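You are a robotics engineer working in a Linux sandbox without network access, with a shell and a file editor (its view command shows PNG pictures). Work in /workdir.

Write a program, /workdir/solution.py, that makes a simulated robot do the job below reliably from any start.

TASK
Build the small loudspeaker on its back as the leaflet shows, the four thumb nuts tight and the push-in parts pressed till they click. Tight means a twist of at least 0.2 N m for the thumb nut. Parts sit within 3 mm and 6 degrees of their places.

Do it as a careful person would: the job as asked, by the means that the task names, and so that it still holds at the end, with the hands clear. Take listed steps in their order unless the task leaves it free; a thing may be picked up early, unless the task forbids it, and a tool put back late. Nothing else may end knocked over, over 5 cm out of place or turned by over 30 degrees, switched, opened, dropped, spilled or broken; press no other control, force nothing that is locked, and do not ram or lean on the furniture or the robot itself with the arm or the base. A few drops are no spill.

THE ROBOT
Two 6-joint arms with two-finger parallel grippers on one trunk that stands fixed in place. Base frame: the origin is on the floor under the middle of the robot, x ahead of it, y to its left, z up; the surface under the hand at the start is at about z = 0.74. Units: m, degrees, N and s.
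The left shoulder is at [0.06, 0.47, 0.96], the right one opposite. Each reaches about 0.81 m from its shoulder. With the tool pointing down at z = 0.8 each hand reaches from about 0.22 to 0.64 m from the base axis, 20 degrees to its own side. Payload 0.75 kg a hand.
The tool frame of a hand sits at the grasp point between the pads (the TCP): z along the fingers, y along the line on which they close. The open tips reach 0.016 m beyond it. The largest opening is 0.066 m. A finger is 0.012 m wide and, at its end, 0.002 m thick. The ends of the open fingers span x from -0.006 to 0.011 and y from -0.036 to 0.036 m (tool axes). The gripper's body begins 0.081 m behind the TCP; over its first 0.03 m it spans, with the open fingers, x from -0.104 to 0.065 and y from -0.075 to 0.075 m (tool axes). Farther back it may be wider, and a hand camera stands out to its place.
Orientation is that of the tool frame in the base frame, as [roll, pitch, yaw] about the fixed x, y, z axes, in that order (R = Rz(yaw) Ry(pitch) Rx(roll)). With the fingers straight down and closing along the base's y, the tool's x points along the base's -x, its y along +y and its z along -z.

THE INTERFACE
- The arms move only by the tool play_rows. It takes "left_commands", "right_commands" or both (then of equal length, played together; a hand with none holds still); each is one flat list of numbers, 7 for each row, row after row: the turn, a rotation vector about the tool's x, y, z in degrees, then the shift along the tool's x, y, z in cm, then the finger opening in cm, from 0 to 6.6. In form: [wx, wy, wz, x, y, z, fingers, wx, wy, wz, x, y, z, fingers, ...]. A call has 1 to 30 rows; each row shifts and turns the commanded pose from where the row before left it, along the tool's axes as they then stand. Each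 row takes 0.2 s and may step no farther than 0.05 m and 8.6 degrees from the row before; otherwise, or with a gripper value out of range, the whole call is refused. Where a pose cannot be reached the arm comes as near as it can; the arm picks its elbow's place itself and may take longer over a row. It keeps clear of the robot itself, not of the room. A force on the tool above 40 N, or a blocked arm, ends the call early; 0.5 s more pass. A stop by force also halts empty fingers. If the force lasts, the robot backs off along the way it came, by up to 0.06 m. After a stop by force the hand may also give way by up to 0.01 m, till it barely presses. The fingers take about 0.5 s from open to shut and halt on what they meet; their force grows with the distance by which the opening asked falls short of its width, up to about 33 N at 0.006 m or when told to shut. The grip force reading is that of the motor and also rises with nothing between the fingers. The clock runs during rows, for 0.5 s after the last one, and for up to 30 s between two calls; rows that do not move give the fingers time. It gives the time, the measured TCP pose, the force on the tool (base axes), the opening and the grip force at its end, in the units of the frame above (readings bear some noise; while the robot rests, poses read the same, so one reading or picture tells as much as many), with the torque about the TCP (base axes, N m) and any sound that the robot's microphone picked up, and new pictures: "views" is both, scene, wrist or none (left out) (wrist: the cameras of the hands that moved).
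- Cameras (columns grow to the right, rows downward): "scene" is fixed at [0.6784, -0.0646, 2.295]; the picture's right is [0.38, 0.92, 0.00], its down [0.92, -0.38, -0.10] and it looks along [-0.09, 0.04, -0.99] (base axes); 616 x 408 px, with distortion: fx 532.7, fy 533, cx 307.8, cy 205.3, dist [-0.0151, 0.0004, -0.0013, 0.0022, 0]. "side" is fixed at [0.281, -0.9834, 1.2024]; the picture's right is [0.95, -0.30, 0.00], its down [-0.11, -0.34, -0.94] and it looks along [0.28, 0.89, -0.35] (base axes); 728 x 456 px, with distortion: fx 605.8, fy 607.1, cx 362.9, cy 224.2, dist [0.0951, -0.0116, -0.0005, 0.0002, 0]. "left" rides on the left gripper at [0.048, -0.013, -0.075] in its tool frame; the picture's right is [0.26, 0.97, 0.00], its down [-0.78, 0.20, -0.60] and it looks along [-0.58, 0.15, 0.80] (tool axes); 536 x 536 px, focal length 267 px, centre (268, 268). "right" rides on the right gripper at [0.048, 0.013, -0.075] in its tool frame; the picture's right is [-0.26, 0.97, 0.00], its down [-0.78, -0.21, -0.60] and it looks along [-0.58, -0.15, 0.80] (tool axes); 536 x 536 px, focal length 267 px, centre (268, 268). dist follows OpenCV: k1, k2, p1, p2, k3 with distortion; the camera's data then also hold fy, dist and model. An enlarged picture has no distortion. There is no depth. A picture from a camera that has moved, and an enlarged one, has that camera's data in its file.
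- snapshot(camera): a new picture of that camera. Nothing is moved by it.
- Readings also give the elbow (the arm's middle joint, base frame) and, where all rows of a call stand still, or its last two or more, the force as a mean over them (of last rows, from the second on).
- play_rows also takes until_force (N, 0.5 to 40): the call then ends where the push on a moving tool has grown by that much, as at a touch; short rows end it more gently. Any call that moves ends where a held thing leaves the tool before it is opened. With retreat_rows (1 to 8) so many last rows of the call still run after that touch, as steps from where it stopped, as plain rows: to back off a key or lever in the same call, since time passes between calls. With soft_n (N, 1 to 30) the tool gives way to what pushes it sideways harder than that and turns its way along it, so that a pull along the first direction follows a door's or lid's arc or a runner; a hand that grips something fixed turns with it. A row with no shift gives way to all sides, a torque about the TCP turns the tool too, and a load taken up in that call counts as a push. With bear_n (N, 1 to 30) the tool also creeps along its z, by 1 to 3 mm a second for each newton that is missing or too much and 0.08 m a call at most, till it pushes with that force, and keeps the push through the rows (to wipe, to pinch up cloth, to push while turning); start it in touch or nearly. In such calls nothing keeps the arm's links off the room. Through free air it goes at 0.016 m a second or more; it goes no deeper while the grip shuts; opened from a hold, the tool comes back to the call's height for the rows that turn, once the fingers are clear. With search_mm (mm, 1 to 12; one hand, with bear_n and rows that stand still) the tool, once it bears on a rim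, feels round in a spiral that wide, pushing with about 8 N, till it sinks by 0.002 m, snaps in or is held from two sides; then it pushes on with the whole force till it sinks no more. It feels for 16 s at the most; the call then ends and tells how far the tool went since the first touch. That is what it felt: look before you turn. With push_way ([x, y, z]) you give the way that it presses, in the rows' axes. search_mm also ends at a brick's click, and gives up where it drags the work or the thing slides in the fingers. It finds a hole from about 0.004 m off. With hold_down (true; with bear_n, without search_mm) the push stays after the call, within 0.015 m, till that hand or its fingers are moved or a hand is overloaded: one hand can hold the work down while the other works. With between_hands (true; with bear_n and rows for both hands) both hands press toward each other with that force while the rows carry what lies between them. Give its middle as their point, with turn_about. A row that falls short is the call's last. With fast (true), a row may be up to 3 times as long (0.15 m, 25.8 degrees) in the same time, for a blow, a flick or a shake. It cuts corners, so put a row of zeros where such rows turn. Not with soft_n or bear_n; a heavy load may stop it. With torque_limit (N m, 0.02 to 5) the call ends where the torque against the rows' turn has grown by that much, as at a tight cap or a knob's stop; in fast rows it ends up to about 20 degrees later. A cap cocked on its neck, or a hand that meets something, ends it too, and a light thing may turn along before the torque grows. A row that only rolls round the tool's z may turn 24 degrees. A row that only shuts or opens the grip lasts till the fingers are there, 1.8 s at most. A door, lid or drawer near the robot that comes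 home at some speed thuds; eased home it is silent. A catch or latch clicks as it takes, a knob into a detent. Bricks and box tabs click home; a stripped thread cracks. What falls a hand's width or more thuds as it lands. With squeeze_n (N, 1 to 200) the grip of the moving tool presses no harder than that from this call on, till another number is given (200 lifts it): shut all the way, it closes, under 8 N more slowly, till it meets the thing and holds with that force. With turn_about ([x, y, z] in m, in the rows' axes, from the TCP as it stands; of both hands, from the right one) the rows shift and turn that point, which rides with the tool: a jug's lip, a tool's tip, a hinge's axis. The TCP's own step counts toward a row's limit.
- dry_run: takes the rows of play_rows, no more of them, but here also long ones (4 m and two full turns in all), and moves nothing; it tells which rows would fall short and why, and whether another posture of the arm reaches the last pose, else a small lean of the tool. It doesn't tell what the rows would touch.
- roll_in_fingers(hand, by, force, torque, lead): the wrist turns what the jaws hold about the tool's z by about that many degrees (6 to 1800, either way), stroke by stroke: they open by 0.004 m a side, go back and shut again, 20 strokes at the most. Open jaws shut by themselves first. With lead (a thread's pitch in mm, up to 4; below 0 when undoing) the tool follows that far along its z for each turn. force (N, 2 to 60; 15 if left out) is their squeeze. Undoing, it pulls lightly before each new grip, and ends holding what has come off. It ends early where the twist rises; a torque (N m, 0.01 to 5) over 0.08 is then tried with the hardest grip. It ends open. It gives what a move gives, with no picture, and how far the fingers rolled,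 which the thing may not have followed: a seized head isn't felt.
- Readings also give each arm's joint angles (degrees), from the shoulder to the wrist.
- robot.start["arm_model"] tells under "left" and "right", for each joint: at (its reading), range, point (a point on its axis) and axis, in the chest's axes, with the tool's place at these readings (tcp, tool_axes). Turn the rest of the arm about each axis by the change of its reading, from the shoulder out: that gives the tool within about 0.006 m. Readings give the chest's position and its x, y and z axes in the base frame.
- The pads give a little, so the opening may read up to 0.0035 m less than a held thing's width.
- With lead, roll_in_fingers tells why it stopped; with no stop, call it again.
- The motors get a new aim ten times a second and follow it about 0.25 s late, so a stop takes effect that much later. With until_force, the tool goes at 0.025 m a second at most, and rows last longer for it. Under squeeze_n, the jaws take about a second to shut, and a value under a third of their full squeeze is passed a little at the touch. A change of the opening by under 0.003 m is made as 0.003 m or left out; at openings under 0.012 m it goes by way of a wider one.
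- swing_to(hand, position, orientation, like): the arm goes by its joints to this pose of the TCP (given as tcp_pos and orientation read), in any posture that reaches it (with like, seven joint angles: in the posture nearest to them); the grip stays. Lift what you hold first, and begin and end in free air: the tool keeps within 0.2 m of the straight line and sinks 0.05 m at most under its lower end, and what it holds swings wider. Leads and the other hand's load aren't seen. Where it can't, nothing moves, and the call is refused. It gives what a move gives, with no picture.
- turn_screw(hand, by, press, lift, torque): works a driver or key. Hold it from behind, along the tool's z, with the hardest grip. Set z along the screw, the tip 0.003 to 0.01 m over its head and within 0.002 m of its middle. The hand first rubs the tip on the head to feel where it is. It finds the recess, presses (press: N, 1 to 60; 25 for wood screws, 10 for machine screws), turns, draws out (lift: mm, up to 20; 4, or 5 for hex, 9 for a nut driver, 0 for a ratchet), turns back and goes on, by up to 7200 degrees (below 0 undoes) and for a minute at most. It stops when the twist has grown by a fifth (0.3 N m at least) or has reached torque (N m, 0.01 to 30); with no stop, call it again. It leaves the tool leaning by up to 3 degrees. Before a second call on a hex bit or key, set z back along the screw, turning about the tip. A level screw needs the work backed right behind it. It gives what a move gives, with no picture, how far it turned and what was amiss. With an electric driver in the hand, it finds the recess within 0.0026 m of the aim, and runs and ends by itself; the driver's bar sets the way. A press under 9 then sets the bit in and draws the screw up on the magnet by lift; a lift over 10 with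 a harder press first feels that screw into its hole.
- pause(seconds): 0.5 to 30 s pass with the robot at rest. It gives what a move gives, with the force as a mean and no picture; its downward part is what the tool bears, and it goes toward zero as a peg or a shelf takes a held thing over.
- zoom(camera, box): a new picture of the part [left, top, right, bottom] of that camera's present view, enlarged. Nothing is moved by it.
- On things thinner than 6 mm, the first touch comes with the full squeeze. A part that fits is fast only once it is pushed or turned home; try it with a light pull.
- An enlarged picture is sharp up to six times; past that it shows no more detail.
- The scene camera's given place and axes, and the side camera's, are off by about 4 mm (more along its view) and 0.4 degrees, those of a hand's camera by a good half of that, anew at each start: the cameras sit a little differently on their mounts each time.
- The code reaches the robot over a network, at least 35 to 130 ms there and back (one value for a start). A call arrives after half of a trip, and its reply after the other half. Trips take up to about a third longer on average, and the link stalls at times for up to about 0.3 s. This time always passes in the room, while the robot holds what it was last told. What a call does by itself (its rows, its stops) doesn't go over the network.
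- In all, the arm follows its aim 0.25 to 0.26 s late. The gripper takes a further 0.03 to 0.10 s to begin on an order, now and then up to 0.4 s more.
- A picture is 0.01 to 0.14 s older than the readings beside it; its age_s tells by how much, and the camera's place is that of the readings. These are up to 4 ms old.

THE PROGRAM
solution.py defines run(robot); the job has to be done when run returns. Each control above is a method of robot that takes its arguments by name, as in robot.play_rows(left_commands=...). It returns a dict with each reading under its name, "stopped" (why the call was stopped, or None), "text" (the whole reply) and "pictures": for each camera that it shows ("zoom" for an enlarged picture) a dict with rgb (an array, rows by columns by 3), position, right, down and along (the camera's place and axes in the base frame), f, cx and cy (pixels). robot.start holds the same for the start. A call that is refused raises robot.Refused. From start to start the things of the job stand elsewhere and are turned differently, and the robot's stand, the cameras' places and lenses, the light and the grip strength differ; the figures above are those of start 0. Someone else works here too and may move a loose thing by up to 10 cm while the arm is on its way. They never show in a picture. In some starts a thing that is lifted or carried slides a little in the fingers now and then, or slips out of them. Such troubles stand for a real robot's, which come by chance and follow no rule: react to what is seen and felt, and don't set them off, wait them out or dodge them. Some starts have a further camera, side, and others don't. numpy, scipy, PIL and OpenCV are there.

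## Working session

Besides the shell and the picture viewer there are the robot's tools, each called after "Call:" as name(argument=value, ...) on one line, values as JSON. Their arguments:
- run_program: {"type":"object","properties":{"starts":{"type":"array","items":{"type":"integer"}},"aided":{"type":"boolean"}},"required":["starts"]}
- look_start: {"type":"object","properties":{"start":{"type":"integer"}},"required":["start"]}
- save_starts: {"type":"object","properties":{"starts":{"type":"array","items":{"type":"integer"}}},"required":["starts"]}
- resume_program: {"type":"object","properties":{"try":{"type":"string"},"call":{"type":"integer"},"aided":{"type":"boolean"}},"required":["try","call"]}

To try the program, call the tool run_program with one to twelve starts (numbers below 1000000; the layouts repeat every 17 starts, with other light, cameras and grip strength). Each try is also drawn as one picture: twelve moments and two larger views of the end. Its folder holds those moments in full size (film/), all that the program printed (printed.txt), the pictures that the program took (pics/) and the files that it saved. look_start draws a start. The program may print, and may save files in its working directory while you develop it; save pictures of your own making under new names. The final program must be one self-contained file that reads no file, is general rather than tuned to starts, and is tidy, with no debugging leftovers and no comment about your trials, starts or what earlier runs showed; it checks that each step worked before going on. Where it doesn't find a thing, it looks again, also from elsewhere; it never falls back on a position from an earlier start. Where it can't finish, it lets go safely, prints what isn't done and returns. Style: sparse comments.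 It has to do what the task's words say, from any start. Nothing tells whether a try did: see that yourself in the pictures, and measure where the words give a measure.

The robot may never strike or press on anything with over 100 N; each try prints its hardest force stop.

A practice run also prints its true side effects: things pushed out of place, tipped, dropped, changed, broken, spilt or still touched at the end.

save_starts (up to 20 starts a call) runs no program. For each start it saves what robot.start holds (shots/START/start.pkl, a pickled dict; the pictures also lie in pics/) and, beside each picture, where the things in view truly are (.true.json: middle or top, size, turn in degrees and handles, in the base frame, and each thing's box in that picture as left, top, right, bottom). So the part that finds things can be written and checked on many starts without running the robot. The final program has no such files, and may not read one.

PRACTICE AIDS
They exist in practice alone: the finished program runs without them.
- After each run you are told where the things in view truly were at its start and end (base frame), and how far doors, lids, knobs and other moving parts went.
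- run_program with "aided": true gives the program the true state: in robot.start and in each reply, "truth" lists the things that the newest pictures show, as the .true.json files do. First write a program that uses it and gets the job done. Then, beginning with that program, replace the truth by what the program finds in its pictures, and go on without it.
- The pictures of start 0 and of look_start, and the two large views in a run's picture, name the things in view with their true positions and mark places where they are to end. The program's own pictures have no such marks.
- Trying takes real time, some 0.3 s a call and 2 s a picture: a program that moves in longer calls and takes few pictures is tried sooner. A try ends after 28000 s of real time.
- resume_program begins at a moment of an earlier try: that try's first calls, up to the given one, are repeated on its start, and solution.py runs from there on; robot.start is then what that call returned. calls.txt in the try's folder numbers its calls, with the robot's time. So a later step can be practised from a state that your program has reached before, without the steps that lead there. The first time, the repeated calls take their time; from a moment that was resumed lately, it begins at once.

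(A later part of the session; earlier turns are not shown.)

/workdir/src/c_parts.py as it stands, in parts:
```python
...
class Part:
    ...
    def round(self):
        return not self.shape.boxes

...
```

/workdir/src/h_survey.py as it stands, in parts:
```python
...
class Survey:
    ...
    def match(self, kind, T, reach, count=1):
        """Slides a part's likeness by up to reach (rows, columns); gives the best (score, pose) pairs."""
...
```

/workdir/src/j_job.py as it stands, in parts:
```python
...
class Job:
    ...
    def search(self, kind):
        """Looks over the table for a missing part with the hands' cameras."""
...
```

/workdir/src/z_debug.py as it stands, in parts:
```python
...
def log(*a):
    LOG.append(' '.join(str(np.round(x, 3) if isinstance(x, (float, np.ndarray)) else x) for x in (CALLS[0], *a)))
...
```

```bash
cd /workdir; grep -h -A1 "SLID" runs/03[6789]_start*/log.txt | grep -v "^--" | paste - - | cut -c1-200 | awk '{print}' | head -120; grep -c SLID runs/03[6789]_start*/log.txt | tr '\n' ' '
```

```text
110 SLID [-0.1 0.0 -5.8] [-0.1 0.6 -4.3]	110 hold board [ 3.1  0.1 29.4] [-0.009 -0.006 -1.   ]
133 SLID [1.2 0.1 -1.8] [0.7 -2.9 0.4]	133 hold block [ 1.3  0.1 28.2] [ 0.048 -0.011 -0.999]
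424 SLID [7.5 11.9 2.7] [27.0 -16.6 -1.8]	424 hold tweeter [-12.   -0.2  34.7] [ 0.523  0.006 -0.853]
426 SLID [0.6 -1.9 -4.0] [-3.7 -3.1 0.0]	426 hold tweeter [-13.   -1.7  38.8] [ 0.497  0.086 -0.863]
126 SLID [-1.1 -0.1 -5.1] [0.1 0.9 0.0]	126 hold block [ 1.1  0.2 31.8] [ 0.015  0.001 -1.   ]
142 SLID [0.0 -0.2 -0.7] [-4.3 -9.1 -0.2]	142 hold baffle [ 1.1 17.3 14. ] [ 0.174 -0.01  -0.985]
567 SLID [-4.8 -4.3 0.7] [-20.4 19.7 0.6]	567 hold knob [-3.9 -0.4 21.6] [ 0.476 -0.007 -0.879]
570 SLID [-0.4 -0.4 6.7] [1.3 -0.8 -0.1]	570 hold knob [-1.  -0.9 15.5] [ 0.455 -0.02  -0.89 ]
161 SLID [0.6 0.5 -2.7] [3.7 -9.4 -0.0]	161 hold baffle [   8.6 -103.1   15. ] [-0.422 -0.011 -0.906]
164 SLID [-1.6 -2.1 -3.9] [-6.8 3.8 0.6]	164 hold baffle [   8.  -103.3   19.6] [-0.294 -0.009 -0.956]
600 SLID [-0.2 1.3 -2.1] [0.6 0.8 -0.0]	600 hold knob [ 1.2 -0.1 22.7] [ 0.014 -0.011 -1.   ]
108 SLID [1.4 0.2 -2.4] [0.8 -2.3 0.8]	108 hold block [ 0.4  0.2 27. ] [ 0.042 -0.014 -0.999]
488 SLID [0.6 1.1 -5.1] [1.9 -0.6 0.1]	488 hold tweeter [ 3.3  0.1 42.6] [ 0.032 -0.009 -0.999]
522 SLID [0.9 -6.8 -3.4] [-0.7 -0.0 -0.6]	522 hold vent [-37.1  -0.6  44.8] [ 0.772  0.01  -0.635]
59 SLID [-1.2 -1.4 3.3] [-0.2 0.0 0.0]	59 hold tweeter [ 3.6 -0.3 34.2] [-0.002  0.01  -1.   ]
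104 SLID [2.1 -0.7 2.9] [-1.7 -3.2 -0.1]	104 hold nut [ 5.7  0.1 15. ] [-0.061 -0.016 -0.998]
176 SLID [2.7 0.5 -2.7] [1.9 -3.1 0.4]	176 hold block [ 1.   0.7 27.9] [-0.117 -0.041 -0.992]
189 SLID [1.8 0.1 -2.5] [0.6 -2.8 0.4]	189 hold block [ 0.6  0.2 27.7] [ 0.047 -0.013 -0.999]
226 SLID [0.4 -0.3 0.6] [-0.4 2.1 -0.2]	226 hold block [13.1 -0.2 21. ] [-0.607  0.015 -0.794]
427 SLID [1.5 -0.6 -0.5] [-2.5 -4.9 -0.2]	427 hold nut [ 5.4  0.  17.6] [-0.099 -0.01  -0.995]
462 SLID [0.6 0.3 2.7] [-3.3 2.1 0.1]	462 hold nut [ 4.1  0.2 15.6] [ 0.067 -0.017 -0.998]
59 SLID [-1.4 -0.9 -2.5] [1.5 -0.7 -0.2]	59 hold knob [ 2.6  0.6 21.3] [-0.02   0.019 -1.   ]
211 SLID [-1.5 0.1 -2.1] [-1.5 -3.5 2.0]	211 hold baffle [ 24.3 -71.6  28.6] [ 0.409  0.004 -0.913]
474 SLID [-0.3 -1.3 0.7] [-2.3 3.6 -0.2]	474 hold tweeter [ 2.1 -0.6 35.6] [ 0.034  0.07  -0.997]
609 SLID [-1.2 -1.3 -3.4] [0.8 0.5 -0.0]	609 hold knob [ 1.4  0.5 23.3] [-0.005  0.014 -1.   ]
53 SLID [0.2 6.8 0.6] [0.5 0.0 -0.5]	53 hold vent [30.7  0.2 27.3] [-0.772 -0.005 -0.636]
70 SLID [1.2 -0.3 2.7] [-1.1 -3.1 -0.0]	70 hold nut [ 3.7  0.  15.3] [-0.06  -0.008 -0.998]
161 SLID [1.4 0.2 -5.4] [1.0 -1.3 0.9]	161 hold block [ 1.6  0.3 32. ] [ 0.018 -0.02  -1.   ]
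392 SLID [-0.2 0.7 -4.0] [5.3 1.4 -0.0]	392 hold nut [ 3.8 -0.1 20.5] [ 0.092 -0.004 -0.996]
296 SLID [0.9 -0.9 -3.9] [-2.5 -1.1 -0.4]	296 fit 63 block q 0.84 n 175 [1.4 0.5 -2.2] [1.5 -0.4 0.9]
296 SLID [1.4 0.5 -7.2] [1.5 -0.4 0.9]	296 hold block [-0.1  0.3 33. ] [ 0.009 -0.025 -1.   ]
338 SLID [2.3 0.5 -2.6] [0.7 -3.3 -0.0]	338 hold block [-0.2  0.1 28.1] [ 0.059 -0.002 -0.998]
364 SLID [-0.4 0.2 -6.3] [-0.1 0.5 0.0]	364 hold baffle [  2.4 -17.3  19.5] [ 0.007 -0.001 -1.   ]
615 SLID [-0.1 -0.8 0.8] [-6.9 -3.9 0.1]	615 hold nut [-3.   0.5 16.6] [ 0.534  0.002 -0.846]
445 SLID [0.4 1.9 -2.4] [3.6 -0.2 0.1]	445 fit 134 nut q 0.8 n 93 [0.1 1.0 2.6] [-3.4 1.7 -0.1]
456 SLID [-3.0 1.3 4.0] [4.1 10.2 -0.2]	456 fit 147 nut q 0.64 n 71 [-3.7 1.5 6.7] [4.2 10.3 -0.4]
163 SLID [-3.1 -0.8 -6.2] [-4.1 -6.2 -9.7]	163 fit 45 block q 0.74 n 172 [-3.1 -0.8 -1.2] [-4.2 -6.2 -9.7]
211 SLID [-1.1 -0.1 -7.2] [0.1 0.0 0.3]	211 hold block [ 0.7  0.4 30.9] [ 0.008 -0.008 -1.   ]
578 SLID [-1.1 -1.7 -13.4] [-16.0 2.2 0.9]	578 hold vent [-42.2   0.5  25.3] [ 0.934 -0.007 -0.358]
227 SLID [2.9 0.3 -0.8] [0.2 1.9 0.6]	227 fit 68 block q 0.73 n 182 [3.0 0.3 4.1] [0.3 1.8 0.6]
450 SLID [-0.6 1.9 -4.7] [1.2 1.3 -0.0]	450 hold nut [-8.  -6.3 20.6] [ 0.013  1.    -0.025]
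576 SLID [-1.6 1.1 1.1] [3.0 2.7 -0.3]	576 hold tweeter [-0.8  1.2 36.9] [ 0.131 -0.053 -0.99 ]
677 SLID [-8.5 0.9 -0.0] [-1.1 1.5 -9.6]	677 hold vent [52.   8.3 13.6] [-0.984 -0.17  -0.06 ]
755 SLID [4.0 1.1 4.5] [6.7 -3.8 0.2]	755 hold vent [-4.  25.6  6.4] [ 0.005 -1.     0.004]
189 SLID [1.4 0.1 -0.9] [0.8 3.1 0.5]	189 fit 54 block q 0.75 n 180 [2.4 0.4 3.6] [1.8 -2.4 0.8]
216 SLID [3.3 0.5 -2.1] [2.0 -3.2 0.3]	216 hold block [ 1.5  0.7 25.8] [-0.117 -0.038 -0.992]
234 SLID [1.7 0.2 -2.0] [1.1 -2.8 0.5]	234 hold block [ 0.1  0.4 26. ] [ 0.049 -0.024 -0.999]
444 SLID [1.2 0.5 2.2] [0.7 -3.5 -0.0]	444 hold nut [ 3.9  0.3 15.2] [-0.057 -0.026 -0.998]
577 SLID [-0.9 -1.3 3.0] [0.5 -0.3 0.0]	577 hold tweeter [ 4.3 -0.  35.8] [ 0.009  0.    -1.   ]
636 SLID [5.4 3.2 0.0] [0.7 -0.9 -0.4]	636 hold vent [-24.9  -0.4  32.7] [ 0.638  0.01  -0.77 ]
46 SLID [0.2 4.8 0.5] [3.4 -0.4 -0.5]	46 hold tweeter [-1.3  2.4 38.4] [ 0.054 -0.025 -0.998]
237 SLID [2.2 2.2 0.2] [-0.1 -0.1 4.2]	237 fit 75 block q 0.71 n 162 [2.0 2.0 5.2] [-0.0 0.1 4.3]
279 SLID [-1.2 -1.3 -0.1] [-4.5 -6.1 0.1]	279 hold baffle [ 26.7 -70.1  28.5] [ 0.349 -0.029 -0.937]
83 SLID [-0.9 -0.5 2.1] [-1.9 1.9 0.0]	83 hold nut [ 3.6 -0.  15.4] [-0.044  0.014 -0.999]
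450 SLID [0.4 -0.9 -1.0] [-6.0 -4.9 0.1]	450 hold nut [ 1.8 -0.3 15.1] [-0.034  0.002 -0.999]
458 SLID [0.9 -0.9 -1.7] [-8.3 -6.1 0.1]	458 hold nut [ 0.5 -0.2 16.8] [ 0.145  0.016 -0.989]
495 SLID [0.7 -0.0 0.2] [1.2 -0.1 6.5]	495 fit 149 nut q 0.54 n 84 [0.2 -0.8 4.1] [2.6 -0.2 4.8]
498 SLID [1.2 -0.5 1.1] [-1.3 2.1 6.0]	498 hold nut [-5.9  1.7  9.4] [ 0.965 -0.21  -0.156]
595 SLID [1.4 0.3 -2.3] [3.1 -3.2 0.2]	595 fit 188 tweeter q 0.64 n 164 [3.8 5.2 -2.5] [7.3 -4.5 0.4]
84 SLID [-0.2 0.3 -6.5] [-2.9 -1.9 0.0]	84 hold nut [ 4.8  0.  24.1] [ 0.057 -0.005 -0.998]
180 SLID [0.7 -0.0 -5.2] [0.5 -1.4 0.0]	180 fit 53 block q 0.74 n 183 [0.7 0.0 -0.3] [0.6 -1.4 0.1]
334 SLID [-0.2 0.9 -4.9] [0.8 0.6 -0.2]	334 hold nut [-9.1 -0.3 11.3] [ 0.999 -0.002  0.032]
562 SLID [1.2 -1.1 -1.7] [-5.1 -6.2 0.1]	562 hold nut [ 2.6 -0.  17. ] [-0.205  0.002 -0.979]
615 SLID [0.7 -0.1 -4.8] [-0.3 -2.9 0.0]	615 hold nut [ 4.1  0.1 22.6] [-0.052 -0.011 -0.999]
851 SLID [-2.6 -0.4 2.2] [0.4 1.7 2.4]	851 hold vent [ 21.4  -1.1 -13.9] [-0.72   0.039  0.693]
907 SLID [3.6 -7.2 0.0] [0.6 0.3 1.1]	907 hold vent [-21.7   0.5  35.6] [ 0.611 -0.016 -0.792]
366 SLID [-0.3 0.1 -1.8] [-3.2 -3.3 -0.2]	366 hold nut [ 2.2  0.2 19.1] [-0.078 -0.02  -0.997]
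189 SLID [1.6 0.2 -1.9] [1.0 -2.5 0.5]	189 hold block [ 0.5  0.2 27.5] [ 0.041 -0.017 -0.999]
511 SLID [1.2 0.5 1.7] [0.9 -3.1 -0.0]	511 hold nut [ 5.7  0.1 14.8] [-0.059 -0.008 -0.998]
113 SLID [1.3 0.2 -1.7] [1.0 -2.3 0.8]	113 hold block [ 1.1  0.2 27.8] [ 0.043 -0.017 -0.999]
183 SLID [-1.3 0.2 -5.7] [1.9 -0.7 -0.2]	183 hold baffle [  3.2 -17.4  21.2] [-0.01   0.029 -1.   ]
119 SLID [-0.1 -0.0 -5.3] [-0.3 0.5 -4.2]	119 hold board [ 3.2  0.1 28.5] [-0.01  -0.005 -1.   ]
144 SLID [2.0 0.2 -1.7] [1.1 -2.6 0.5]	144 hold block [ 0.5  0.3 28.1] [ 0.041 -0.022 -0.999]
224 SLID [-0.4 0.2 1.7] [-2.6 -3.1 -0.0]	224 hold nut [ 2.2  0.  15.8] [-0.066  0.005 -0.998]
404 SLID [-1.4 -1.2 3.1] [-0.6 -0.1 0.0]	404 hold tweeter [ 4.5 -0.1 34.7] [-0.006  0.005 -1.   ]
512 SLID [6.9 0.3 1.5] [-0.7 -0.2 6.1]	512 hold vent [31.9 -4.2 26.2] [-0.769  0.105 -0.631]
137 SLID [2.3 0.0 -2.1] [0.2 -3.3 0.6]	137 hold block [-0.7  0.1 27.5] [ 0.06  -0.004 -0.998]
160 SLID [-1.0 -0.1 -7.1] [-0.2 0.7 0.2]	160 hold block [ 1.4  0.2 32.4] [ 0.015 -0.002 -1.   ]
256 SLID [-0.5 0.3 -0.5] [-3.0 -3.3 -0.1]	256 hold nut [ 2.8  0.1 16.9] [-0.075 -0.008 -0.997]
411 SLID [2.4 1.2 -1.0] [2.7 -4.4 -0.1]	411 hold tweeter [ 0.5 -1.5 38.5] [ 0.08   0.041 -0.996]
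109 SLID [-5.9 -0.2 -1.5] [0.6 5.4 0.2]	109 hold block [-2.9  0.3 25.5] [ 0.094  0.006 -0.996]
280 SLID [0.6 -0.6 1.6] [-3.5 -3.5 -0.2]	280 hold nut [ 4.   0.1 15.3] [-0.087 -0.012 -0.996]
435 SLID [-0.6 -4.6 -3.4] [-5.1 3.3 -0.9]	435 hold tweeter [-1.4 -0.7 39.5] [ 0.086  0.061 -0.994]
151 SLID [4.2 0.6 0.4] [-0.7 2.6 -0.1]	151 hold block [ 6.1 -0.  24.9] [-0.509 -0.    -0.861]
250 SLID [0.6 2.3 4.8] [-2.8 -1.9 0.3]	250 hold nut [ 6.4  0.  11.8] [ 0.035 -0.044 -0.998]
333 SLID [-0.1 2.4 4.9] [3.1 -1.3 0.1]	333 hold nut [ 7.4 -0.1 11.9] [-0.058 -0.026 -0.998]
61 SLID [0.4 -0.1 -7.6] [-2.3 -0.4 5.3]	61 hold board [18.4  0.2 24.8] [-0.629 -0.001 -0.777]
179 SLID [-2.1 -0.3 -0.9] [2.4 -7.7 -0.6]	179 hold baffle [   9.2 -102.8   13.2] [-0.45  -0.003 -0.893]
201 SLID [0.2 0.1 -7.5] [-0.3 0.9 0.1]	201 hold baffle [ 2.2 17.2 24.3] [-0.013  0.006 -1.   ]
255 SLID [0.1 0.0 -0.5] [-2.7 -3.4 -0.2]	255 hold nut [ 2.3 -0.  15.9] [-0.076 -0.003 -0.997]
353 SLID [0.2 -0.6 -9.9] [-1.2 -1.2 0.0]	353 hold nut [ 3.5 -0.  26.8] [-0.025  0.014 -1.   ]
211 SLID [-0.3 0.1 -1.0] [-3.0 -3.5 -0.1]	211 hold nut [ 1.8  0.  17.6] [-0.076 -0.001 -0.997]
414 SLID [-0.6 -1.8 3.6] [0.4 -0.6 0.1]	414 hold tweeter [ 5.9 -0.4 34.3] [ 0.012  0.007 -1.   ]
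107 SLID [1.9 0.1 -1.6] [0.5 -2.7 0.2]	107 hold block [ 0.5  0.1 27.6] [ 0.05  -0.012 -0.999]
119 SLID [1.1 0.3 -2.7] [0.6 -2.2 0.3]	119 hold block [ 0.9  0.4 29.1] [ 0.04  -0.014 -0.999]
148 SLID [-1.4 -0.3 -6.4] [0.1 2.2 -0.1]	148 hold block [ 1.5  0.3 32. ] [ 0.04   0.001 -0.999]
539 SLID [1.3 -6.7 -3.6] [-1.1 -0.2 -0.1]	539 hold vent [-36.6   0.2  46.6] [ 0.779 -0.002 -0.627]
274 SLID [1.0 0.5 1.7] [0.8 -2.7 -0.0]	274 hold nut [ 4.5 -0.  15.3] [-0.048 -0.006 -0.999]
317 SLID [0.1 -0.6 -8.1] [-2.9 0.9 -0.0]	317 hold nut [ 2.2 -0.5 24.6] [-0.046  0.026 -0.999]
421 SLID [2.0 -0.8 -2.0] [-2.7 -4.8 -0.2]	421 hold nut [ 4.9  0.1 17.9] [-0.095 -0.01  -0.995]
597 SLID [-1.0 0.1 -4.3] [-0.1 0.8 0.0]	597 hold vent [ 4.   0.1 62.9] [-0.012  0.001 -1.   ]
161 SLID [1.8 0.2 -1.3] [0.9 3.0 0.4]	161 hold block [ 3.3  0.3 26.4] [-0.223 -0.011 -0.975]
183 SLID [1.6 -0.0 -1.5] [0.7 -2.9 0.4]	183 hold block [ 1.1  0.2 25.5] [ 0.05  -0.019 -0.999]
539 SLID [5.7 5.1 -1.2] [-0.8 0.4 1.3]	539 hold vent [-25.7   0.9  35.5] [ 0.613 -0.017 -0.79 ]
63 SLID [1.1 -0.3 -5.9] [2.2 -3.5 0.2]	63 hold nut [ 3.2  0.4 21.8] [ 0.036 -0.069 -0.997]
151 SLID [0.9 0.3 -4.5] [1.4 -0.4 1.0]	151 hold block [-0.2  0.4 29.6] [ 0.009 -0.027 -1.   ]
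183 SLID [1.6 -0.6 -0.2] [-0.1 0.3 0.1]	183 hold block [ 5.2  0.1 20. ] [-0.346 -0.001 -0.938]
205 SLID [-0.5 -0.4 -5.5] [0.1 0.7 -0.3]	205 hold block [ 1.7  0.2 32. ] [ 0.014  0.006 -1.   ]
340 SLID [0.2 -0.3 -7.5] [-1.0 0.7 -0.0]	340 fit 132 nut q 0.73 n 83 [0.2 -0.2 -2.6] [-0.8 0.7 -0.0]
452 SLID [0.6 0.9 0.9] [2.1 -2.7 -0.1]	452 hold nut [ 3.1 -0.2 16.9] [-0.061 -0.006 -0.998]
378 SLID [-0.2 -1.8 -2.9] [-3.5 1.6 -0.2]	378 hold nut [ 1.5 -0.2 21.2] [ 0.062  0.027 -0.998]
48 SLID [1.0 -0.7 2.5] [-1.7 -2.4 0.0]	48 hold nut [ 3.9  0.  15.7] [-0.053 -0.    -0.999]
170 SLID [0.2 0.0 -10.6] [-0.2 -0.2 0.0]	170 hold block [ 1.6  0.2 36.1] [ 0.008  0.002 -1.   ]
175 SLID [-1.9 0.2 -0.8] [1.4 5.7 0.4]	175 hold block [ 3.5  0.4 36.9] [-0.092 -0.022 -0.995]
208 SLID [1.8 -0.6 -1.3] [-1.4 -2.2 0.4]	208 hold block [ 1.8 -0.5 27.4] [ 0.034  0.024 -0.999]
154 SLID [1.8 0.4 -1.5] [0.9 -2.3 0.3]	154 hold block [ 0.7  0.5 28. ] [ 0.041 -0.02  -0.999]
172 SLID [-1.4 -0.2 -5.8] [0.3 0.6 0.1]	172 hold block [ 1.7  0.3 31. ] [ 0.01   0.004 -1.   ]
127 SLID [-1.1 0.1 -7.6] [-0.1 1.1 0.2]	127 hold block [ 1.7  0.3 34. ] [ 0.019 -0.008 -1.   ]
398 SLID [0.7 0.5 -2.8] [2.8 -6.0 -0.2]	398 hold nut [ 2.8  0.  19. ] [-0.108 -0.023 -0.994]
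501 SLID [0.5 0.2 -14.0] [9.1 -9.5 0.3]	501 hold vent [30.  -0.1 49.1] [-0.597  0.004 -0.802]
runs/036_start105/log.txt:4 runs/036_start108/log.txt:1 runs/036_start109/log.txt:0 runs/036_start111/log.txt:1 runs/036_start112/log.txt:2 runs/036_start113/log.txt:3 runs/036_start115/log.txt:2 runs/036_start116/log.txt:1 runs/036_start118/log.txt:6 runs/036_start119/log.txt:1 runs/036_start120/log.txt:4 runs/036_start124/log.txt:4 runs/037_start130/log.txt:0 runs/037_start131/log.txt:5 runs/037_start132/log.txt:2 runs/037_start133/log.txt:3 runs/037_start134/log.txt:5 runs/037_start135/log.txt:6 runs/037_start136/log.txt:1 runs/037_start137/log.txt:2 runs/037_start138/log.txt:6 runs/037_start139/log.txt:7 runs/037_start140/log.txt:1 runs/037_start141/log.txt:2 runs/038_start115/log.txt:2 runs/038_start124/log.txt:5 runs/038_start142/log.txt:2 runs/038_start143/log.txt:1 runs/038_start144/log.txt:1 runs/038_start145/log.txt:3 runs/038_start146/log.txt:3 runs/038_start147/log.txt:5 runs/038_start148/log.txt:2 runs/038_start149/log.txt:1 runs/038_start150/log.txt:3 runs/038_start151/log.txt:4 runs/039_start152/log.txt:3 runs/039_start153/log.txt:6 runs/039_start154/log.txt:1 runs/039_start155/log.txt:4 runs/039_start156/log.txt:0 runs/039_start157/log.txt:0 runs/039_start158/log.txt:2 runs/039_start159/log.txt:1 runs/039_start160/log.txt:2 runs/039_start161/log.txt:2 runs/039_start162/log.txt:3 runs/039_start163/log.txt:1 
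```

```bash
cd /workdir; cat lg.sh tr.sh src/z_debug.py; W=170 ./lg.sh 039 161 560 600 "offsets\|cand\|descend\|rise\|swing"
```

```text
#!/bin/bash
# lg.sh run start from to [grep -v pattern]
awk -v a=$3 -v b=$4 '$1+0>=a && $1+0<=b' runs/$1_start$2/log.txt | grep -v "${5:-offsets}" | sed 's/the commanded pose is now the measured one/CMD=MEAS/; s/(the readings are from after the stop)//' | cut -c1-${W:-170}
#!/bin/bash
# tr.sh runprefix: the steps and troubles of each start
for d in runs/$1*; do echo "== $d"; grep -h "TROUBLE\|SLID\|NOT SEEN\|NO CLICK\|SEARCHED\|TOP PRESS\|AGAIN\|REFUSED\|SWING ST\|AT SEAT" $d/log.txt | sed "s/\['.*line [0-9]*, in \([a-z_]*\).*line [0-9]*, in \([a-z_]*\).*/(\1 \2)/; s/TROUBLE/!!/; s/  */ /g" | cut -c1-${W:-110} | tr '\n' ';'; echo; done


import pickle, time, base64, traceback
np.set_printoptions(precision=3, suppress=True, linewidth=200)
FITS, CALLS, CAP = [], [0], [1700]
LOG = []
def log(*a):
    LOG.append(' '.join(str(np.round(x, 3) if isinstance(x, (float, np.ndarray)) else x) for x in (CALLS[0], *a)))
def flush():
    open('log.txt', 'w').write('\n'.join(LOG) + '\n'); pickle.dump(FITS, open('fits.pkl', 'wb'))
def register():
    import sys, types
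    m = sys.modules['sol'] = types.ModuleType('sol')
    for k, v in list(globals().items()):
        if isinstance(v, type) and v.__module__ == __name__: v.__module__ = 'sol'; setattr(m, k, v)
def resume(robot):
    register()
    if not RESUME: return None
    job = pickle.loads(base64.b64decode(RESUME[1])); CALLS[0] = RESUME[0]; attach(job, robot); return job
def log_fit(view, shape, prior, fit, others):
    name = lambda s: ([k for k, v in SHAPES.items() if v is s] + ['fingers'])[0]
    d = offset(fit.pose, prior)
    log('fit', len(FITS), name(shape), 'q', round(fit.quality, 2), 'n', fit.count, *mmdeg(d))
    FITS.append(dict(call=CALLS[0], key=view.key, camera=view.camera, kind=name(shape), prior=prior, pose=fit.pose, quality=fit.quality,
                     gap=view.arm.gap if view.arm else None, tool=view.arm.pose if view.arm else None, others=[(name(s), T) for s, T in others]))
KIND = {'speaker cabinet': 'cabinet', 'damping block': 'block', 'speaker baffle': 'baffle', 'crossover board': 'board', 'thumb nut': 'nut', 'woofer': 'woofer', 'tweeter': 'tweeter', 'bass vent': 'vent', 'level knob': 'knob'}
def truepose(t):
    k = KIND[t['name']]; c = np.array(t['centre'])
    if t['tilt'] > 45:
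        R = turn(EZ * (t['yaw'] + 180) * DEG) @ turn(EY * t['tilt'] * DEG); return pose(c - R[:, 2] * t['size'][2] / 2, R)
    return flat_pose(c[0], c[1], c[2] - t['size'][2] / 2 if k == 'baffle' else t['foot_top_z'][0], t['yaw'] * DEG)
class Counted:
    def __init__(s, robot): s.robot, s.start, s.Refused, s.truth = robot, robot.start, robot.Refused, robot.start.get('truth')
    def __getattr__(s, n):
        def f(**kw):
            CALLS[0] += 1
            r = getattr(s.robot, n)(**kw)
            if r.get('truth'): s.truth = r['truth']
            if r.get('time_s', 0) > CAP[0]: raise TimeoutError('overtime')
            return r
        return f
def checkpoint(job, tag):
    robot = job.robot
    for o in (job, *job.arms): o.robot = None
    for p in job.bench.parts + [a.lost for a in job.arms if a.lost]: p.shape = None
    pickle.dump(job, open(f'ck_{CALLS[0]}.pkl', 'wb'))
    attach(job, robot)
    log('CHECKPOINT', tag); flush()
def attach(job, robot):
    for o in (job, *job.arms): o.robot = robot
    for p in job.bench.parts + [a.lost for a in job.arms if a.lost]: p.shape = SHAPES[p.kind]
    if job.anchor is not job.cabinet: job.cabinet.shape = SHAPES['covered']
def truth_of(job, kind, near=None):
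    L = [t for t in job.robot.truth or [] if KIND.get(t['name']) == kind]
    if near is not None: L = sorted(L, key=lambda t: norm(t['centre'] - near))[:1]
    for t in L: log('TRUTH', kind, t['centre'], t['yaw'], t['tilt'], t['foot_top_z'])
def mmdeg(d): return [' '.join('%.1f' % x for x in v).join('[]') for v in (d[:3] * 1000, d[3:] / DEG)]
def log_call(arm, r):
    extra = [l for l in r['text'].splitlines() if not l.startswith(('left_', 'right_', 'chest', 'time_s')) or len(l) > 90]
    extra = [l for l in extra if 'joints allow' not in l and l.strip()]
    log('call', arm.side[0], r['time_s'], (arm.reading[:3, 3] * 1000).round(1), round(arm.gap * 1000, 1), r[arm.side + '_ft_force'], r[arm.side + '_ft_torque'][2], r[arm.side + '_joint angles'][-1], *extra)

def run(robot):
    robot = Counted(robot); t0 = time.process_time()
    job = resume(robot) or Job(robot)
    try:
        try:
            if job.cabinet is None: job.prepare()
            elif job.done == 0: job.persist(job.move_cabinet)
            job.assemble()
        except Trouble as trouble: print(f"Not done ({trouble}): " + ", ".join(kind for kind, _ in SEATS[job.done:]))
        checkpoint(job, 'end')
        job.leave()
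    except Exception: log(traceback.format_exc()); print(traceback.format_exc()[-300:])
    print('troubles', sum('TROUBLE' in l for l in LOG), 'cpu', round(time.process_time() - t0))
    flush()
560 call r 981.4 [ 457.4 -119.1  804.2] 36.4 [2.7, 1.9, 2.7] -0.05 -83.3
561 fit 223 knob q 1.0 n 49 [0.3 -1.1 -1.5] [0.2 -0.0 0.0]
561 TRUTH knob [0.462, -0.134, 0.749] 24.0 0 [0.74, 0.759]
562 call r 983.7 [ 458.1 -120.9  761.8] 36.4 [1.5, 3.2, 4.5] -0.09 -83.5
563 call r 984.7 [ 458.6 -121.8  761. ] 15.4 [-0.2, -0.7, 6.5] -0.02 -83.5
563 GRIP knob gap 15.4 width 16.2
564 call r 985.9 [ 459.1 -121.5  793.3] 15.4 [-0.4, -0.3, -6.7] 0.0 -83.7
565 fit 224 knob q 0.96 n 65 [0.0 0.2 -0.4] [0.6 -0.2 -0.0]
565 hold knob [ 2.1 -0.1 22.1] [ 0.007  0.006 -1.   ]
566 call r 987.7 [ 459.9 -122.1  863.4] 15.4 [0.1, -0.3, -6.3] -0.02 -83.9
567 call r 989.1 [293.6 -45.3 908.7] 15.4 [8.0, 13.3, 0.1] 0.01 -33.5
568 fit 225 knob q 0.79 n 66 [0.1 0.2 -0.4] [0.6 0.1 -0.0]
568 hold knob [ 2.  -0.1 22.1] [ 0.011 -0.003 -1.   ]
568 fit 226 baffle q 0.81 n 125 [-0.5 0.5 0.1] [0.2 0.1 0.0]
568 MISS knob [3.3 1.7 44.4] [0.5 0.3 0.3]
568 TRUTH knob [0.296, -0.06, 0.896] -6.0 1 [0.886, 0.905]
569 call r 991.4 [290.8 -46.6 865.3] 15.4 [1.0, 2.1, 4.0] -0.07 -32.6
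570 fit 227 knob q 0.8 n 66 [0.1 0.2 -0.3] [0.7 -0.0 -0.0]
570 hold knob [ 2.  -0.1 22. ] [ 0.011 -0.001 -1.   ]
570 fit 228 baffle q 0.91 n 138 [-1.1 0.3 0.3] [0.1 0.0 -0.0]
570 MISS knob [1.8 -0.5 0.9] [0.0 -0.1 0.1]
570 TRUTH knob [0.295, -0.062, 0.852] -6.0 1 [0.843, 0.862]
571 call r 993.9 [287.7 -46.8 863.3] 15.4 [0.5, 1.8, 4.9] -0.05 -32.0
572 fit 229 knob q 0.8 n 66 [0.2 0.2 -0.3] [0.7 -0.0 -0.0]
572 hold knob [ 2.  -0.1 22. ] [ 0.012 -0.001 -1.   ]
572 fit 230 baffle q 0.94 n 130 [-0.5 0.2 0.2] [0.1 0.0 0.0]
572 MISS knob [-1.4 -0.8 -1.0] [0.1 -0.2 -0.2]
572 TRUTH knob [0.291, -0.063, 0.851] -6.0 1 [0.841, 0.86]
573 call r 996.3 [288.6 -44.6 864.1] 15.4 [0.4, 2.1, 3.6] -0.06 -32.2
574 fit 231 knob q 0.77 n 66 [0.2 0.2 -0.4] [0.7 -0.0 -0.0]
574 hold knob [ 2.  -0.1 22.1] [ 0.011 -0.001 -1.   ]
574 fit 232 baffle q 0.91 n 143 [-0.2 0.0 0.0] [0.1 0.0 0.0]
574 MISS knob [-0.7 1.7 -0.1] [0.0 -0.1 -0.1]
574 TRUTH knob [0.292, -0.06, 0.851] -6.0 1 [0.842, 0.861]
575 call r 998.8 [290.1 -47.  864.6] 15.4 [0.9, 1.7, 4.2] -0.04 -32.5
576 fit 233 knob q 0.77 n 66 [0.2 0.2 -0.3] [0.7 -0.0 -0.0]
576 hold knob [ 2.  -0.1 22.1] [ 0.012 -0.001 -1.   ]
576 fit 234 baffle q 0.94 n 135 [-0.3 0.1 0.4] [0.1 0.0 -0.0]
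576 MISS knob [0.9 -0.8 -0.0] [0.2 -0.1 -0.0]
576 TRUTH knob [0.294, -0.063, 0.852] -6.0 1 [0.842, 0.861]
577 call r 1000.3 [290.1 -47.  857.5] 15.4 [1.8, 5.3, 16.0] -0.06 -32.5
577 FED knob 7.692 limit 6.3
578 call r 1001.3 [290.2 -46.8 857.5] 15.4 [1.0, 4.1, 16.4] -0.03 -32.5
579 call r 1006.3 [291.  -45.7 857.6] 15.4 [-1.4, -2.5, 10.7] 0.06 -32.2
579 WIGGLED knob 7.645
580 call r 1007.2 [291.  -45.7 857.6] 15.4 [2.2, 5.4, 16.2] -0.03 -32.3
581 call r 1012.2 [292.3 -45.  856.9] 15.1 [-1.6, -2.9, 9.1] -0.01 -32.0
581 WIGGLED knob 6.812
582 call r 1029.0 [292.5 -46.1 855. ] 14.6 [-6.6, -13.1, 14.3] -0.01 -33.7 the right tool went since the first touch: [-0.0001, -0.001, -0.0016]
583 call r 1029.8 [292.5 -46.1 855.1] 14.6 [-1.4, -1.6, 9.3] 0.0 -33.6
583 SEARCHED knob 5.286
584 call r 1030.8 [292.5 -46.  855. ] 14.6 [2.3, 5.5, 17.3] -0.03 -33.6
584 SUNK 5.156
585 call r 1033.8 [292.5 -45.8 855.1] 14.6 [4.1, 7.0, 18.8] -0.04 -33.6
586 call r 1034.6 [292.5 -45.9 855.1] 14.6 [-0.7, -1.3, 9.0] 0.03 -33.6
586 PRESSED 14 5.186
587 call r 1037.6 [291.5 -45.3 843.2] 13.7 [2.5, 6.4, 34.9] -0.08 -33.4
588 call r 1038.4 [291.6 -45.5 843.5] 13.7 [-0.2, -0.7, 9.6] 0.01 -33.3
588 PRESSED 28 -6.874
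589 call r 1039.4 [291.7 -45.8 842. ] 36.7 [-0.1, 0.9, 6.7] 0.0 -33.3
590 call r 1040.6 [292.3 -45.3 870.4] 36.7 [-1.2, -0.6, -7.1] 0.02 -33.6
591 call r 1041.6 [292.4 -45.3 872.1] 0.0 [-0.3, -0.4, -6.4] 0.03 -33.6
592 call r 1042.7 [293.2 -44.3 891. ] 0.0 [0.4, 0.8, -6.5] 0.04 -33.6
593 call r 1043.9 [291.9 -48.6 895.3] 0.0 [-5.9, -11.6, -1.1] 0.0 -0.1
594 call r 1045.7 [294.5 -44.9 881.6] 0.0 [0.5, 1.8, 4.6] -0.05 0.1
595 fit 235 baffle q 0.93 n 75 [-0.1 -0.4 0.0] [-0.0 -0.0 -0.1]
596 call r 1047.9 [294.4 -45.5 860.9] 0.0 [1.1, 2.5, 4.8] -0.08 0.1
597 call r 1051.7 [294.6 -49.3 844.8] 0.0 [-0.4, 0.4, 35.7] -0.06 0.2
598 call r 1052.5 [294.6 -49.6 845. ] 0.0 [-0.9, -1.7, 10.8] -0.01 0.2
598 TOP PRESSED -10.459
599 call r 1053.7 [294.  -50.4 880.3] 0.0 [-1.9, 0.1, -6.7] 0.04 -0.2
599 NO CLICK
600 call r 1054.5 [294.3 -50.5 881. ] 0.0 [0.2, 0.2, -6.8] 0.01 -0.2
```

```bash
cd /workdir; cat > t64.py <<'EOF'
import glob,re,numpy as np,sys
np.set_printoptions(precision=1,suppress=True)
for kind in sys.argv[1:]:
  print('=====',kind)
  for d in sorted(glob.glob('runs/03[689]_start*')):
    L=open(d+'/log.txt').read().splitlines()
    miss=tr=None; out=[]
    for i,l in enumerate(L):
        m=re.match(r'(\d+) MISS %s \[(.*?)\] \[(.*?)\]'%kind,l)
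        if m: miss=np.array(m[2].split(),float); t=re.search(r'TRUTH \w+ \[(.*?)\]',L[i+1]); tr=np.array(t[1].split(','),float)*1000 if t else None
        m=re.match(r'(\d+) (FED|WIGGLED|SEARCHED) %s (\S+)'%kind,l)
        if m:
            if m[2]=='FED': out.append([m[1],miss,tr,[float(m[3])]])
            else: out[-1][3].append(float(m[3]))
        m=re.match(r'(\d+) (SUNK|PRESSED \d+) (\S+)',l)
        if m and out: out[-1][3].append(m[2][0]+m[2][-2:]+':'+'%.1f'%float(m[3]))
        if 'SEATED '+kind in l and out:
            t=re.search(r'TRUTH \w+ \[(.*?)\]',L[i+1])
            for c,miss,tr,h in out:
                true=(tr-np.array(t[1].split(','),float)*1000)[:2] if t and tr is not None else None
                print(d[5:],c,'est',miss[:2],'true',true,'err',None if true is None else true-miss[:2],[x if isinstance(x,str) else round(x,1) for x in h])
            out=[]
        if 'CHECKPOINT' in l: out=[]
EOF
python3 t64.py knob tweeter
```

```text
===== knob
036_start105 619 est [0.  0.1] true [1. 0.] err [ 1.  -0.1] [7.0, 0.0, 'SNK:-0.2', 'P14:-1.2']
036_start108 564 est [-0.1  0.4] true [-1.  0.] err [-0.9 -0.4] [4.5, 'SNK:0.5', 'P14:-1.6']
036_start109 627 est [ 0.7 -0.4] true [ 1. -1.] err [ 0.3 -0.6] [6.3, 'SNK:-0.1', 'P14:-2.0']
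036_start111 584 est [-0.5 -0.5] true [0. 0.] err [0.5 0.5] [4.5, 'SNK:1.2', 'P14:-1.1']
036_start112 573 est [-0.6  0.3] true [  6. -14.] err [  6.6 -14.3] [14.8, 9.4, 7.0, -0.9, 'SNK:-0.8', 'P14:-0.8', 'P28:-0.8']
036_start112 650 est [0.2 0.7] true [0. 1.] err [-0.2  0.3] [4.4, 'SNK:0.6', 'P14:-1.3']
036_start113 606 est [ 0.1 -0.5] true [ 0. -1.] err [-0.1 -0.5] [5.7, 'SNK:1.1', 'P14:-1.3']
036_start116 565 est [0.2 0.3] true [0. 0.] err [-0.2 -0.3] [8.3, 0.8, 'SNK:0.6', 'P14:-0.4']
036_start118 670 est [0.1 0.3] true [1. 0.] err [ 0.9 -0.3] [4.3, 'SNK:1.0', 'P14:-1.4']
036_start119 664 est [0.1 0.2] true [ 0. -1.] err [-0.1 -1.2] [4.9, 'SNK:0.7', 'P14:-1.4']
036_start120 615 est [-0.4  0.3] true [-1.  1.] err [-0.6  0.7] [5.8, 'SNK:5.6', 'P14:-3.5']
038_start115 635 est [-0.7 -1. ] true [ 1. -2.] err [ 1.7 -1. ] [8.1, 2.5, 'SNK:-0.3', 'P14:-1.3']
038_start124 559 est [-0.1 -0.1] true [0. 0.] err [0.1 0.1] [5.3, 'SNK:0.7', 'P14:-1.4']
038_start142 612 est [-0.4 -0.2] true [0. 0.] err [0.4 0.2] [5.4, 'SNK:0.9', 'P14:-1.0']
038_start143 604 est [ 0.  -0.7] true [ 0. -1.] err [ 0.  -0.3] [4.2, 'SNK:0.7', 'P14:-1.3']
038_start144 567 est [ 0.7 -0.1] true [ 1. -1.] err [ 0.3 -0.9] [5.3, 'SNK:0.6', 'P14:-1.4']
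038_start145 652 est [0.5 0.3] true [0. 1.] err [-0.5  0.7] [4.8, 'SNK:1.3', 'P14:-1.2']
038_start146 592 est [-0.5 -0.6] true [ 0. -1.] err [ 0.5 -0.4] [7.7, 1.0, 'SNK:-0.3', 'P14:-1.6']
038_start147 622 est [0.2 0.4] true [0. 1.] err [-0.2  0.6] [7.9, 1.1, 'SNK:0.2', 'P14:-0.7']
038_start148 608 est [-0.6  0.1] true [ 0. -1.] err [ 0.6 -1.1] [5.1, 'SNK:1.0', 'P14:-1.2']
038_start149 568 est [ 0.2 -0.2] true [ 1. -1.] err [ 0.8 -0.8] [7.0, -0.4, 'SNK:-0.4', 'P14:-1.4']
038_start150 605 est [-0.6 -0.4] true [-1. -1.] err [-0.4 -0.6] [3.9, 'SNK:0.9', 'P14:-0.9']
038_start151 675 est [-0.8  0. ] true [ 0. -1.] err [ 0.8 -1. ] [4.3, 'SNK:1.5', 'P14:-0.9']
039_start152 641 est [-0.7  0.1] true [0. 0.] err [ 0.7 -0.1] [5.6, 'SNK:1.0', 'P14:-0.8']
039_start153 678 est [0.1 0.7] true [1. 1.] err [0.9 0.3] [5.5, 'SNK:-0.0', 'P14:-1.1']
039_start154 646 est [-0.6  0.3] true [-1.  1.] err [-0.4  0.7] [5.0, 'SNK:1.2', 'P14:-1.5']
039_start155 687 est [1.1 0.3] true [ 3. -2.] err [ 1.9 -2.3] [8.1, 0.4, 'SNK:0.2', 'P14:-1.2']
039_start157 596 est [ 0.  -0.5] true [ 0. -1.] err [ 0.  -0.5] [5.4, 'SNK:1.1', 'P14:-1.2']
039_start158 586 est [-0.6  0.2] true [-1.  0.] err [-0.4 -0.2] [5.1, 'SNK:1.8', 'P14:-1.5']
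039_start159 603 est [-0.2  0. ] true [ 0. -1.] err [ 0.2 -1. ] [5.2, 'SNK:1.3', 'P14:-1.7']
039_start160 622 est [-0.2 -0.5] true [ 0. -1.] err [ 0.2 -0.5] [5.0, 'SNK:0.6', 'P14:-1.4']
039_start161 577 est [ 0.9 -0.8] true [-16.   9.] err [-16.9   9.8] [7.7, 7.6, 6.8, 5.3, 'SNK:5.2', 'P14:5.2', 'P28:-6.9']
039_start161 666 est [-0.8  0. ] true [-1. -1.] err [-0.2 -1. ] [3.7, 'SNK:0.6', 'P14:-1.7']
039_start162 719 est [-0.8  0.4] true [0. 0.] err [ 0.8 -0.4] [7.3, 1.5, 'SNK:0.1', 'P14:-1.3']
039_start163 558 est [0.2 0.3] true [0. 1.] err [-0.2  0.7] [3.2, 'SNK:0.4', 'P14:-1.0']
===== tweeter
036_start105 431 est [ 0.5 -0.1] true [0. 2.] err [-0.5  2.1] [17.7, 'SNK:9.3', 'P14:8.4', 'P28:-3.6']
036_start108 417 est [0. 0.] true [-1.  0.] err [-1.  0.] [16.9, 'SNK:6.2', 'P14:0.6', 'P28:1.5']
036_start109 451 est [0.6 0.6] true [ 2. -1.] err [ 1.4 -1.6] [21.3, 20.3, 15.9, 'SNK:15.6', 'P14:15.4', 'P28:2.8']
036_start111 390 est [-0.1 -0.8] true [ 0. -1.] err [ 0.1 -0.2] [15.6, 'SNK:2.3', 'P14:1.0']
036_start112 437 est [0.2 0.5] true [0. 0.] err [-0.2 -0.5] [15.6, 'SNK:2.3', 'P14:2.1', 'P28:-0.7']
036_start113 435 est [-0.1 -0.1] true [0. 0.] err [0.1 0.1] [16.8, 'SNK:2.2', 'P14:2.0', 'P28:2.6']
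036_start116 422 est [ 0.2 -0.4] true [0. 0.] err [-0.2  0.4] [14.7, 'SNK:2.8', 'P14:2.2', 'P28:0.0']
036_start118 513 est [0.2 0.5] true [0. 0.] err [-0.2 -0.5] [15.1, 'SNK:2.4', 'P14:2.1', 'P28:0.3']
036_start119 516 est [-0.   0.7] true [ 2. -1.] err [ 2.  -1.7] [18.0, 14.5, 'SNK:5.1', 'P14:2.3', 'P28:3.2']
036_start120 477 est [-0.5  0.3] true [ 0. -1.] err [ 0.5 -1.3] [19.4, 13.8, 'SNK:3.0', 'P14:3.0', 'P28:3.1']
038_start115 471 est [-0.7 -0.3] true [0. 0.] err [0.7 0.3] [16.3, 'SNK:2.9', 'P14:2.6', 'P28:-0.9']
038_start124 414 est [0.6 0.3] true [1. 1.] err [0.4 0.7] [17.9, 'SNK:2.5', 'P14:2.8', 'P28:3.3']
038_start142 458 est [-0.1 -0.2] true [0. 0.] err [0.1 0.2] [14.7, 'SNK:3.1', 'P14:2.0', 'P28:2.7']
038_start143 442 est [0.5 0.3] true [0. 0.] err [-0.5 -0.3] [16.6, 'SNK:6.4', 'P14:1.6', 'P28:2.2']
038_start144 414 est [-0.4 -0.8] true [-1. -3.] err [-0.6 -2.2] [19.5, 19.5, 19.6, 10.7, 'SNK:10.6', 'P14:10.4', 'P28:7.9']
038_start145 444 est [ 0.6 -0.5] true [0. 3.] err [-0.6  3.5] [17.2, 'SNK:9.5', 'P14:9.4', 'P28:5.1']
038_start146 447 est [-0.1 -0.2] true [ 0. -1.] err [ 0.1 -0.8] [15.9, 'SNK:1.6', 'P14:1.3', 'P28:-1.5']
038_start147 478 est [-0.9 -0.1] true [ 0. -1.] err [ 0.9 -0.9] [18.4, 12.3, 'SNK:4.8', 'P14:1.3']
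038_start148 415 est [0.2 0.1] true [2. 0.] err [ 1.8 -0.1] [16.6, 'SNK:3.2', 'P14:3.5', 'P28:4.5']
038_start149 426 est [-0.1 -0. ] true [ 3. -3.] err [ 3.1 -3. ] [18.4, 12.6, 'SNK:3.0', 'P14:2.0', 'P28:-0.4']
038_start150 438 est [ 0.  -0.7] true [0. 1.] err [0.  1.7] [15.0, 'SNK:3.3', 'P14:3.0', 'P28:-2.3']
038_start151 511 est [0.1 1.1] true [ 1. -1.] err [ 0.9 -2.1] [18.0, 13.3, 'SNK:3.4', 'P14:-0.1', 'P28:0.7']
039_start152 491 est [ 1.  -0.5] true [ 1. -1.] err [ 0.  -0.5] [17.6, 'SNK:2.3', 'P14:1.3', 'P28:1.9']
039_start153 527 est [0.2 0.5] true [-1.  0.] err [-1.2 -0.5] [19.5, 15.8, 'SNK:5.5', 'P14:2.0', 'P28:3.0']
039_start154 476 est [0.5 0.2] true [0. 0.] err [-0.5 -0.2] [14.8, 'SNK:2.6', 'P14:2.4', 'P28:2.9']
039_start155 515 est [0.2 0.4] true [0. 1.] err [-0.2  0.6] [15.4, 'SNK:3.2', 'P14:2.1', 'P28:0.4']
039_start157 466 est [ 0.5 -0.4] true [0. 0.] err [-0.5  0.4] [15.8, 'SNK:2.3', 'P14:2.4', 'P28:3.4']
039_start158 443 est [-0.5  0.7] true [ 1. -2.] err [ 1.5 -2.7] [18.7, 12.1, 'SNK:7.6', 'P14:1.9', 'P28:2.4']
039_start159 463 est [0.8 0.4] true [1. 0.] err [ 0.2 -0.4] [14.7, 'SNK:3.0', 'P14:1.7', 'P28:-2.0']
039_start160 448 est [ 0.6 -0.3] true [ 1. -1.] err [ 0.4 -0.7] [19.1, 14.0, 'SNK:7.2', 'P14:2.7', 'P28:3.5']
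039_start161 407 est [-0.1 -0.8] true [ 0. -1.] err [ 0.1 -0.2] [18.6, 12.9, 'SNK:4.4', 'P14:1.5', 'P28:2.1']
039_start162 439 est [ 0.6 -0.6] true [0. 6.] err [-0.6  6.6] [17.6, 'SNK:12.3', 'P14:10.2', 'P28:2.8']
039_start162 503 est [ 0.1 -0.1] true [0. 0.] err [-0.1  0.1] [17.3, 'SNK:1.5', 'P14:1.1', 'P28:1.5']
039_start163 415 est [-0.4  0.2] true [0. 0.] err [ 0.4 -0.2] [16.9, 'SNK:2.1', 'P14:0.7']
```

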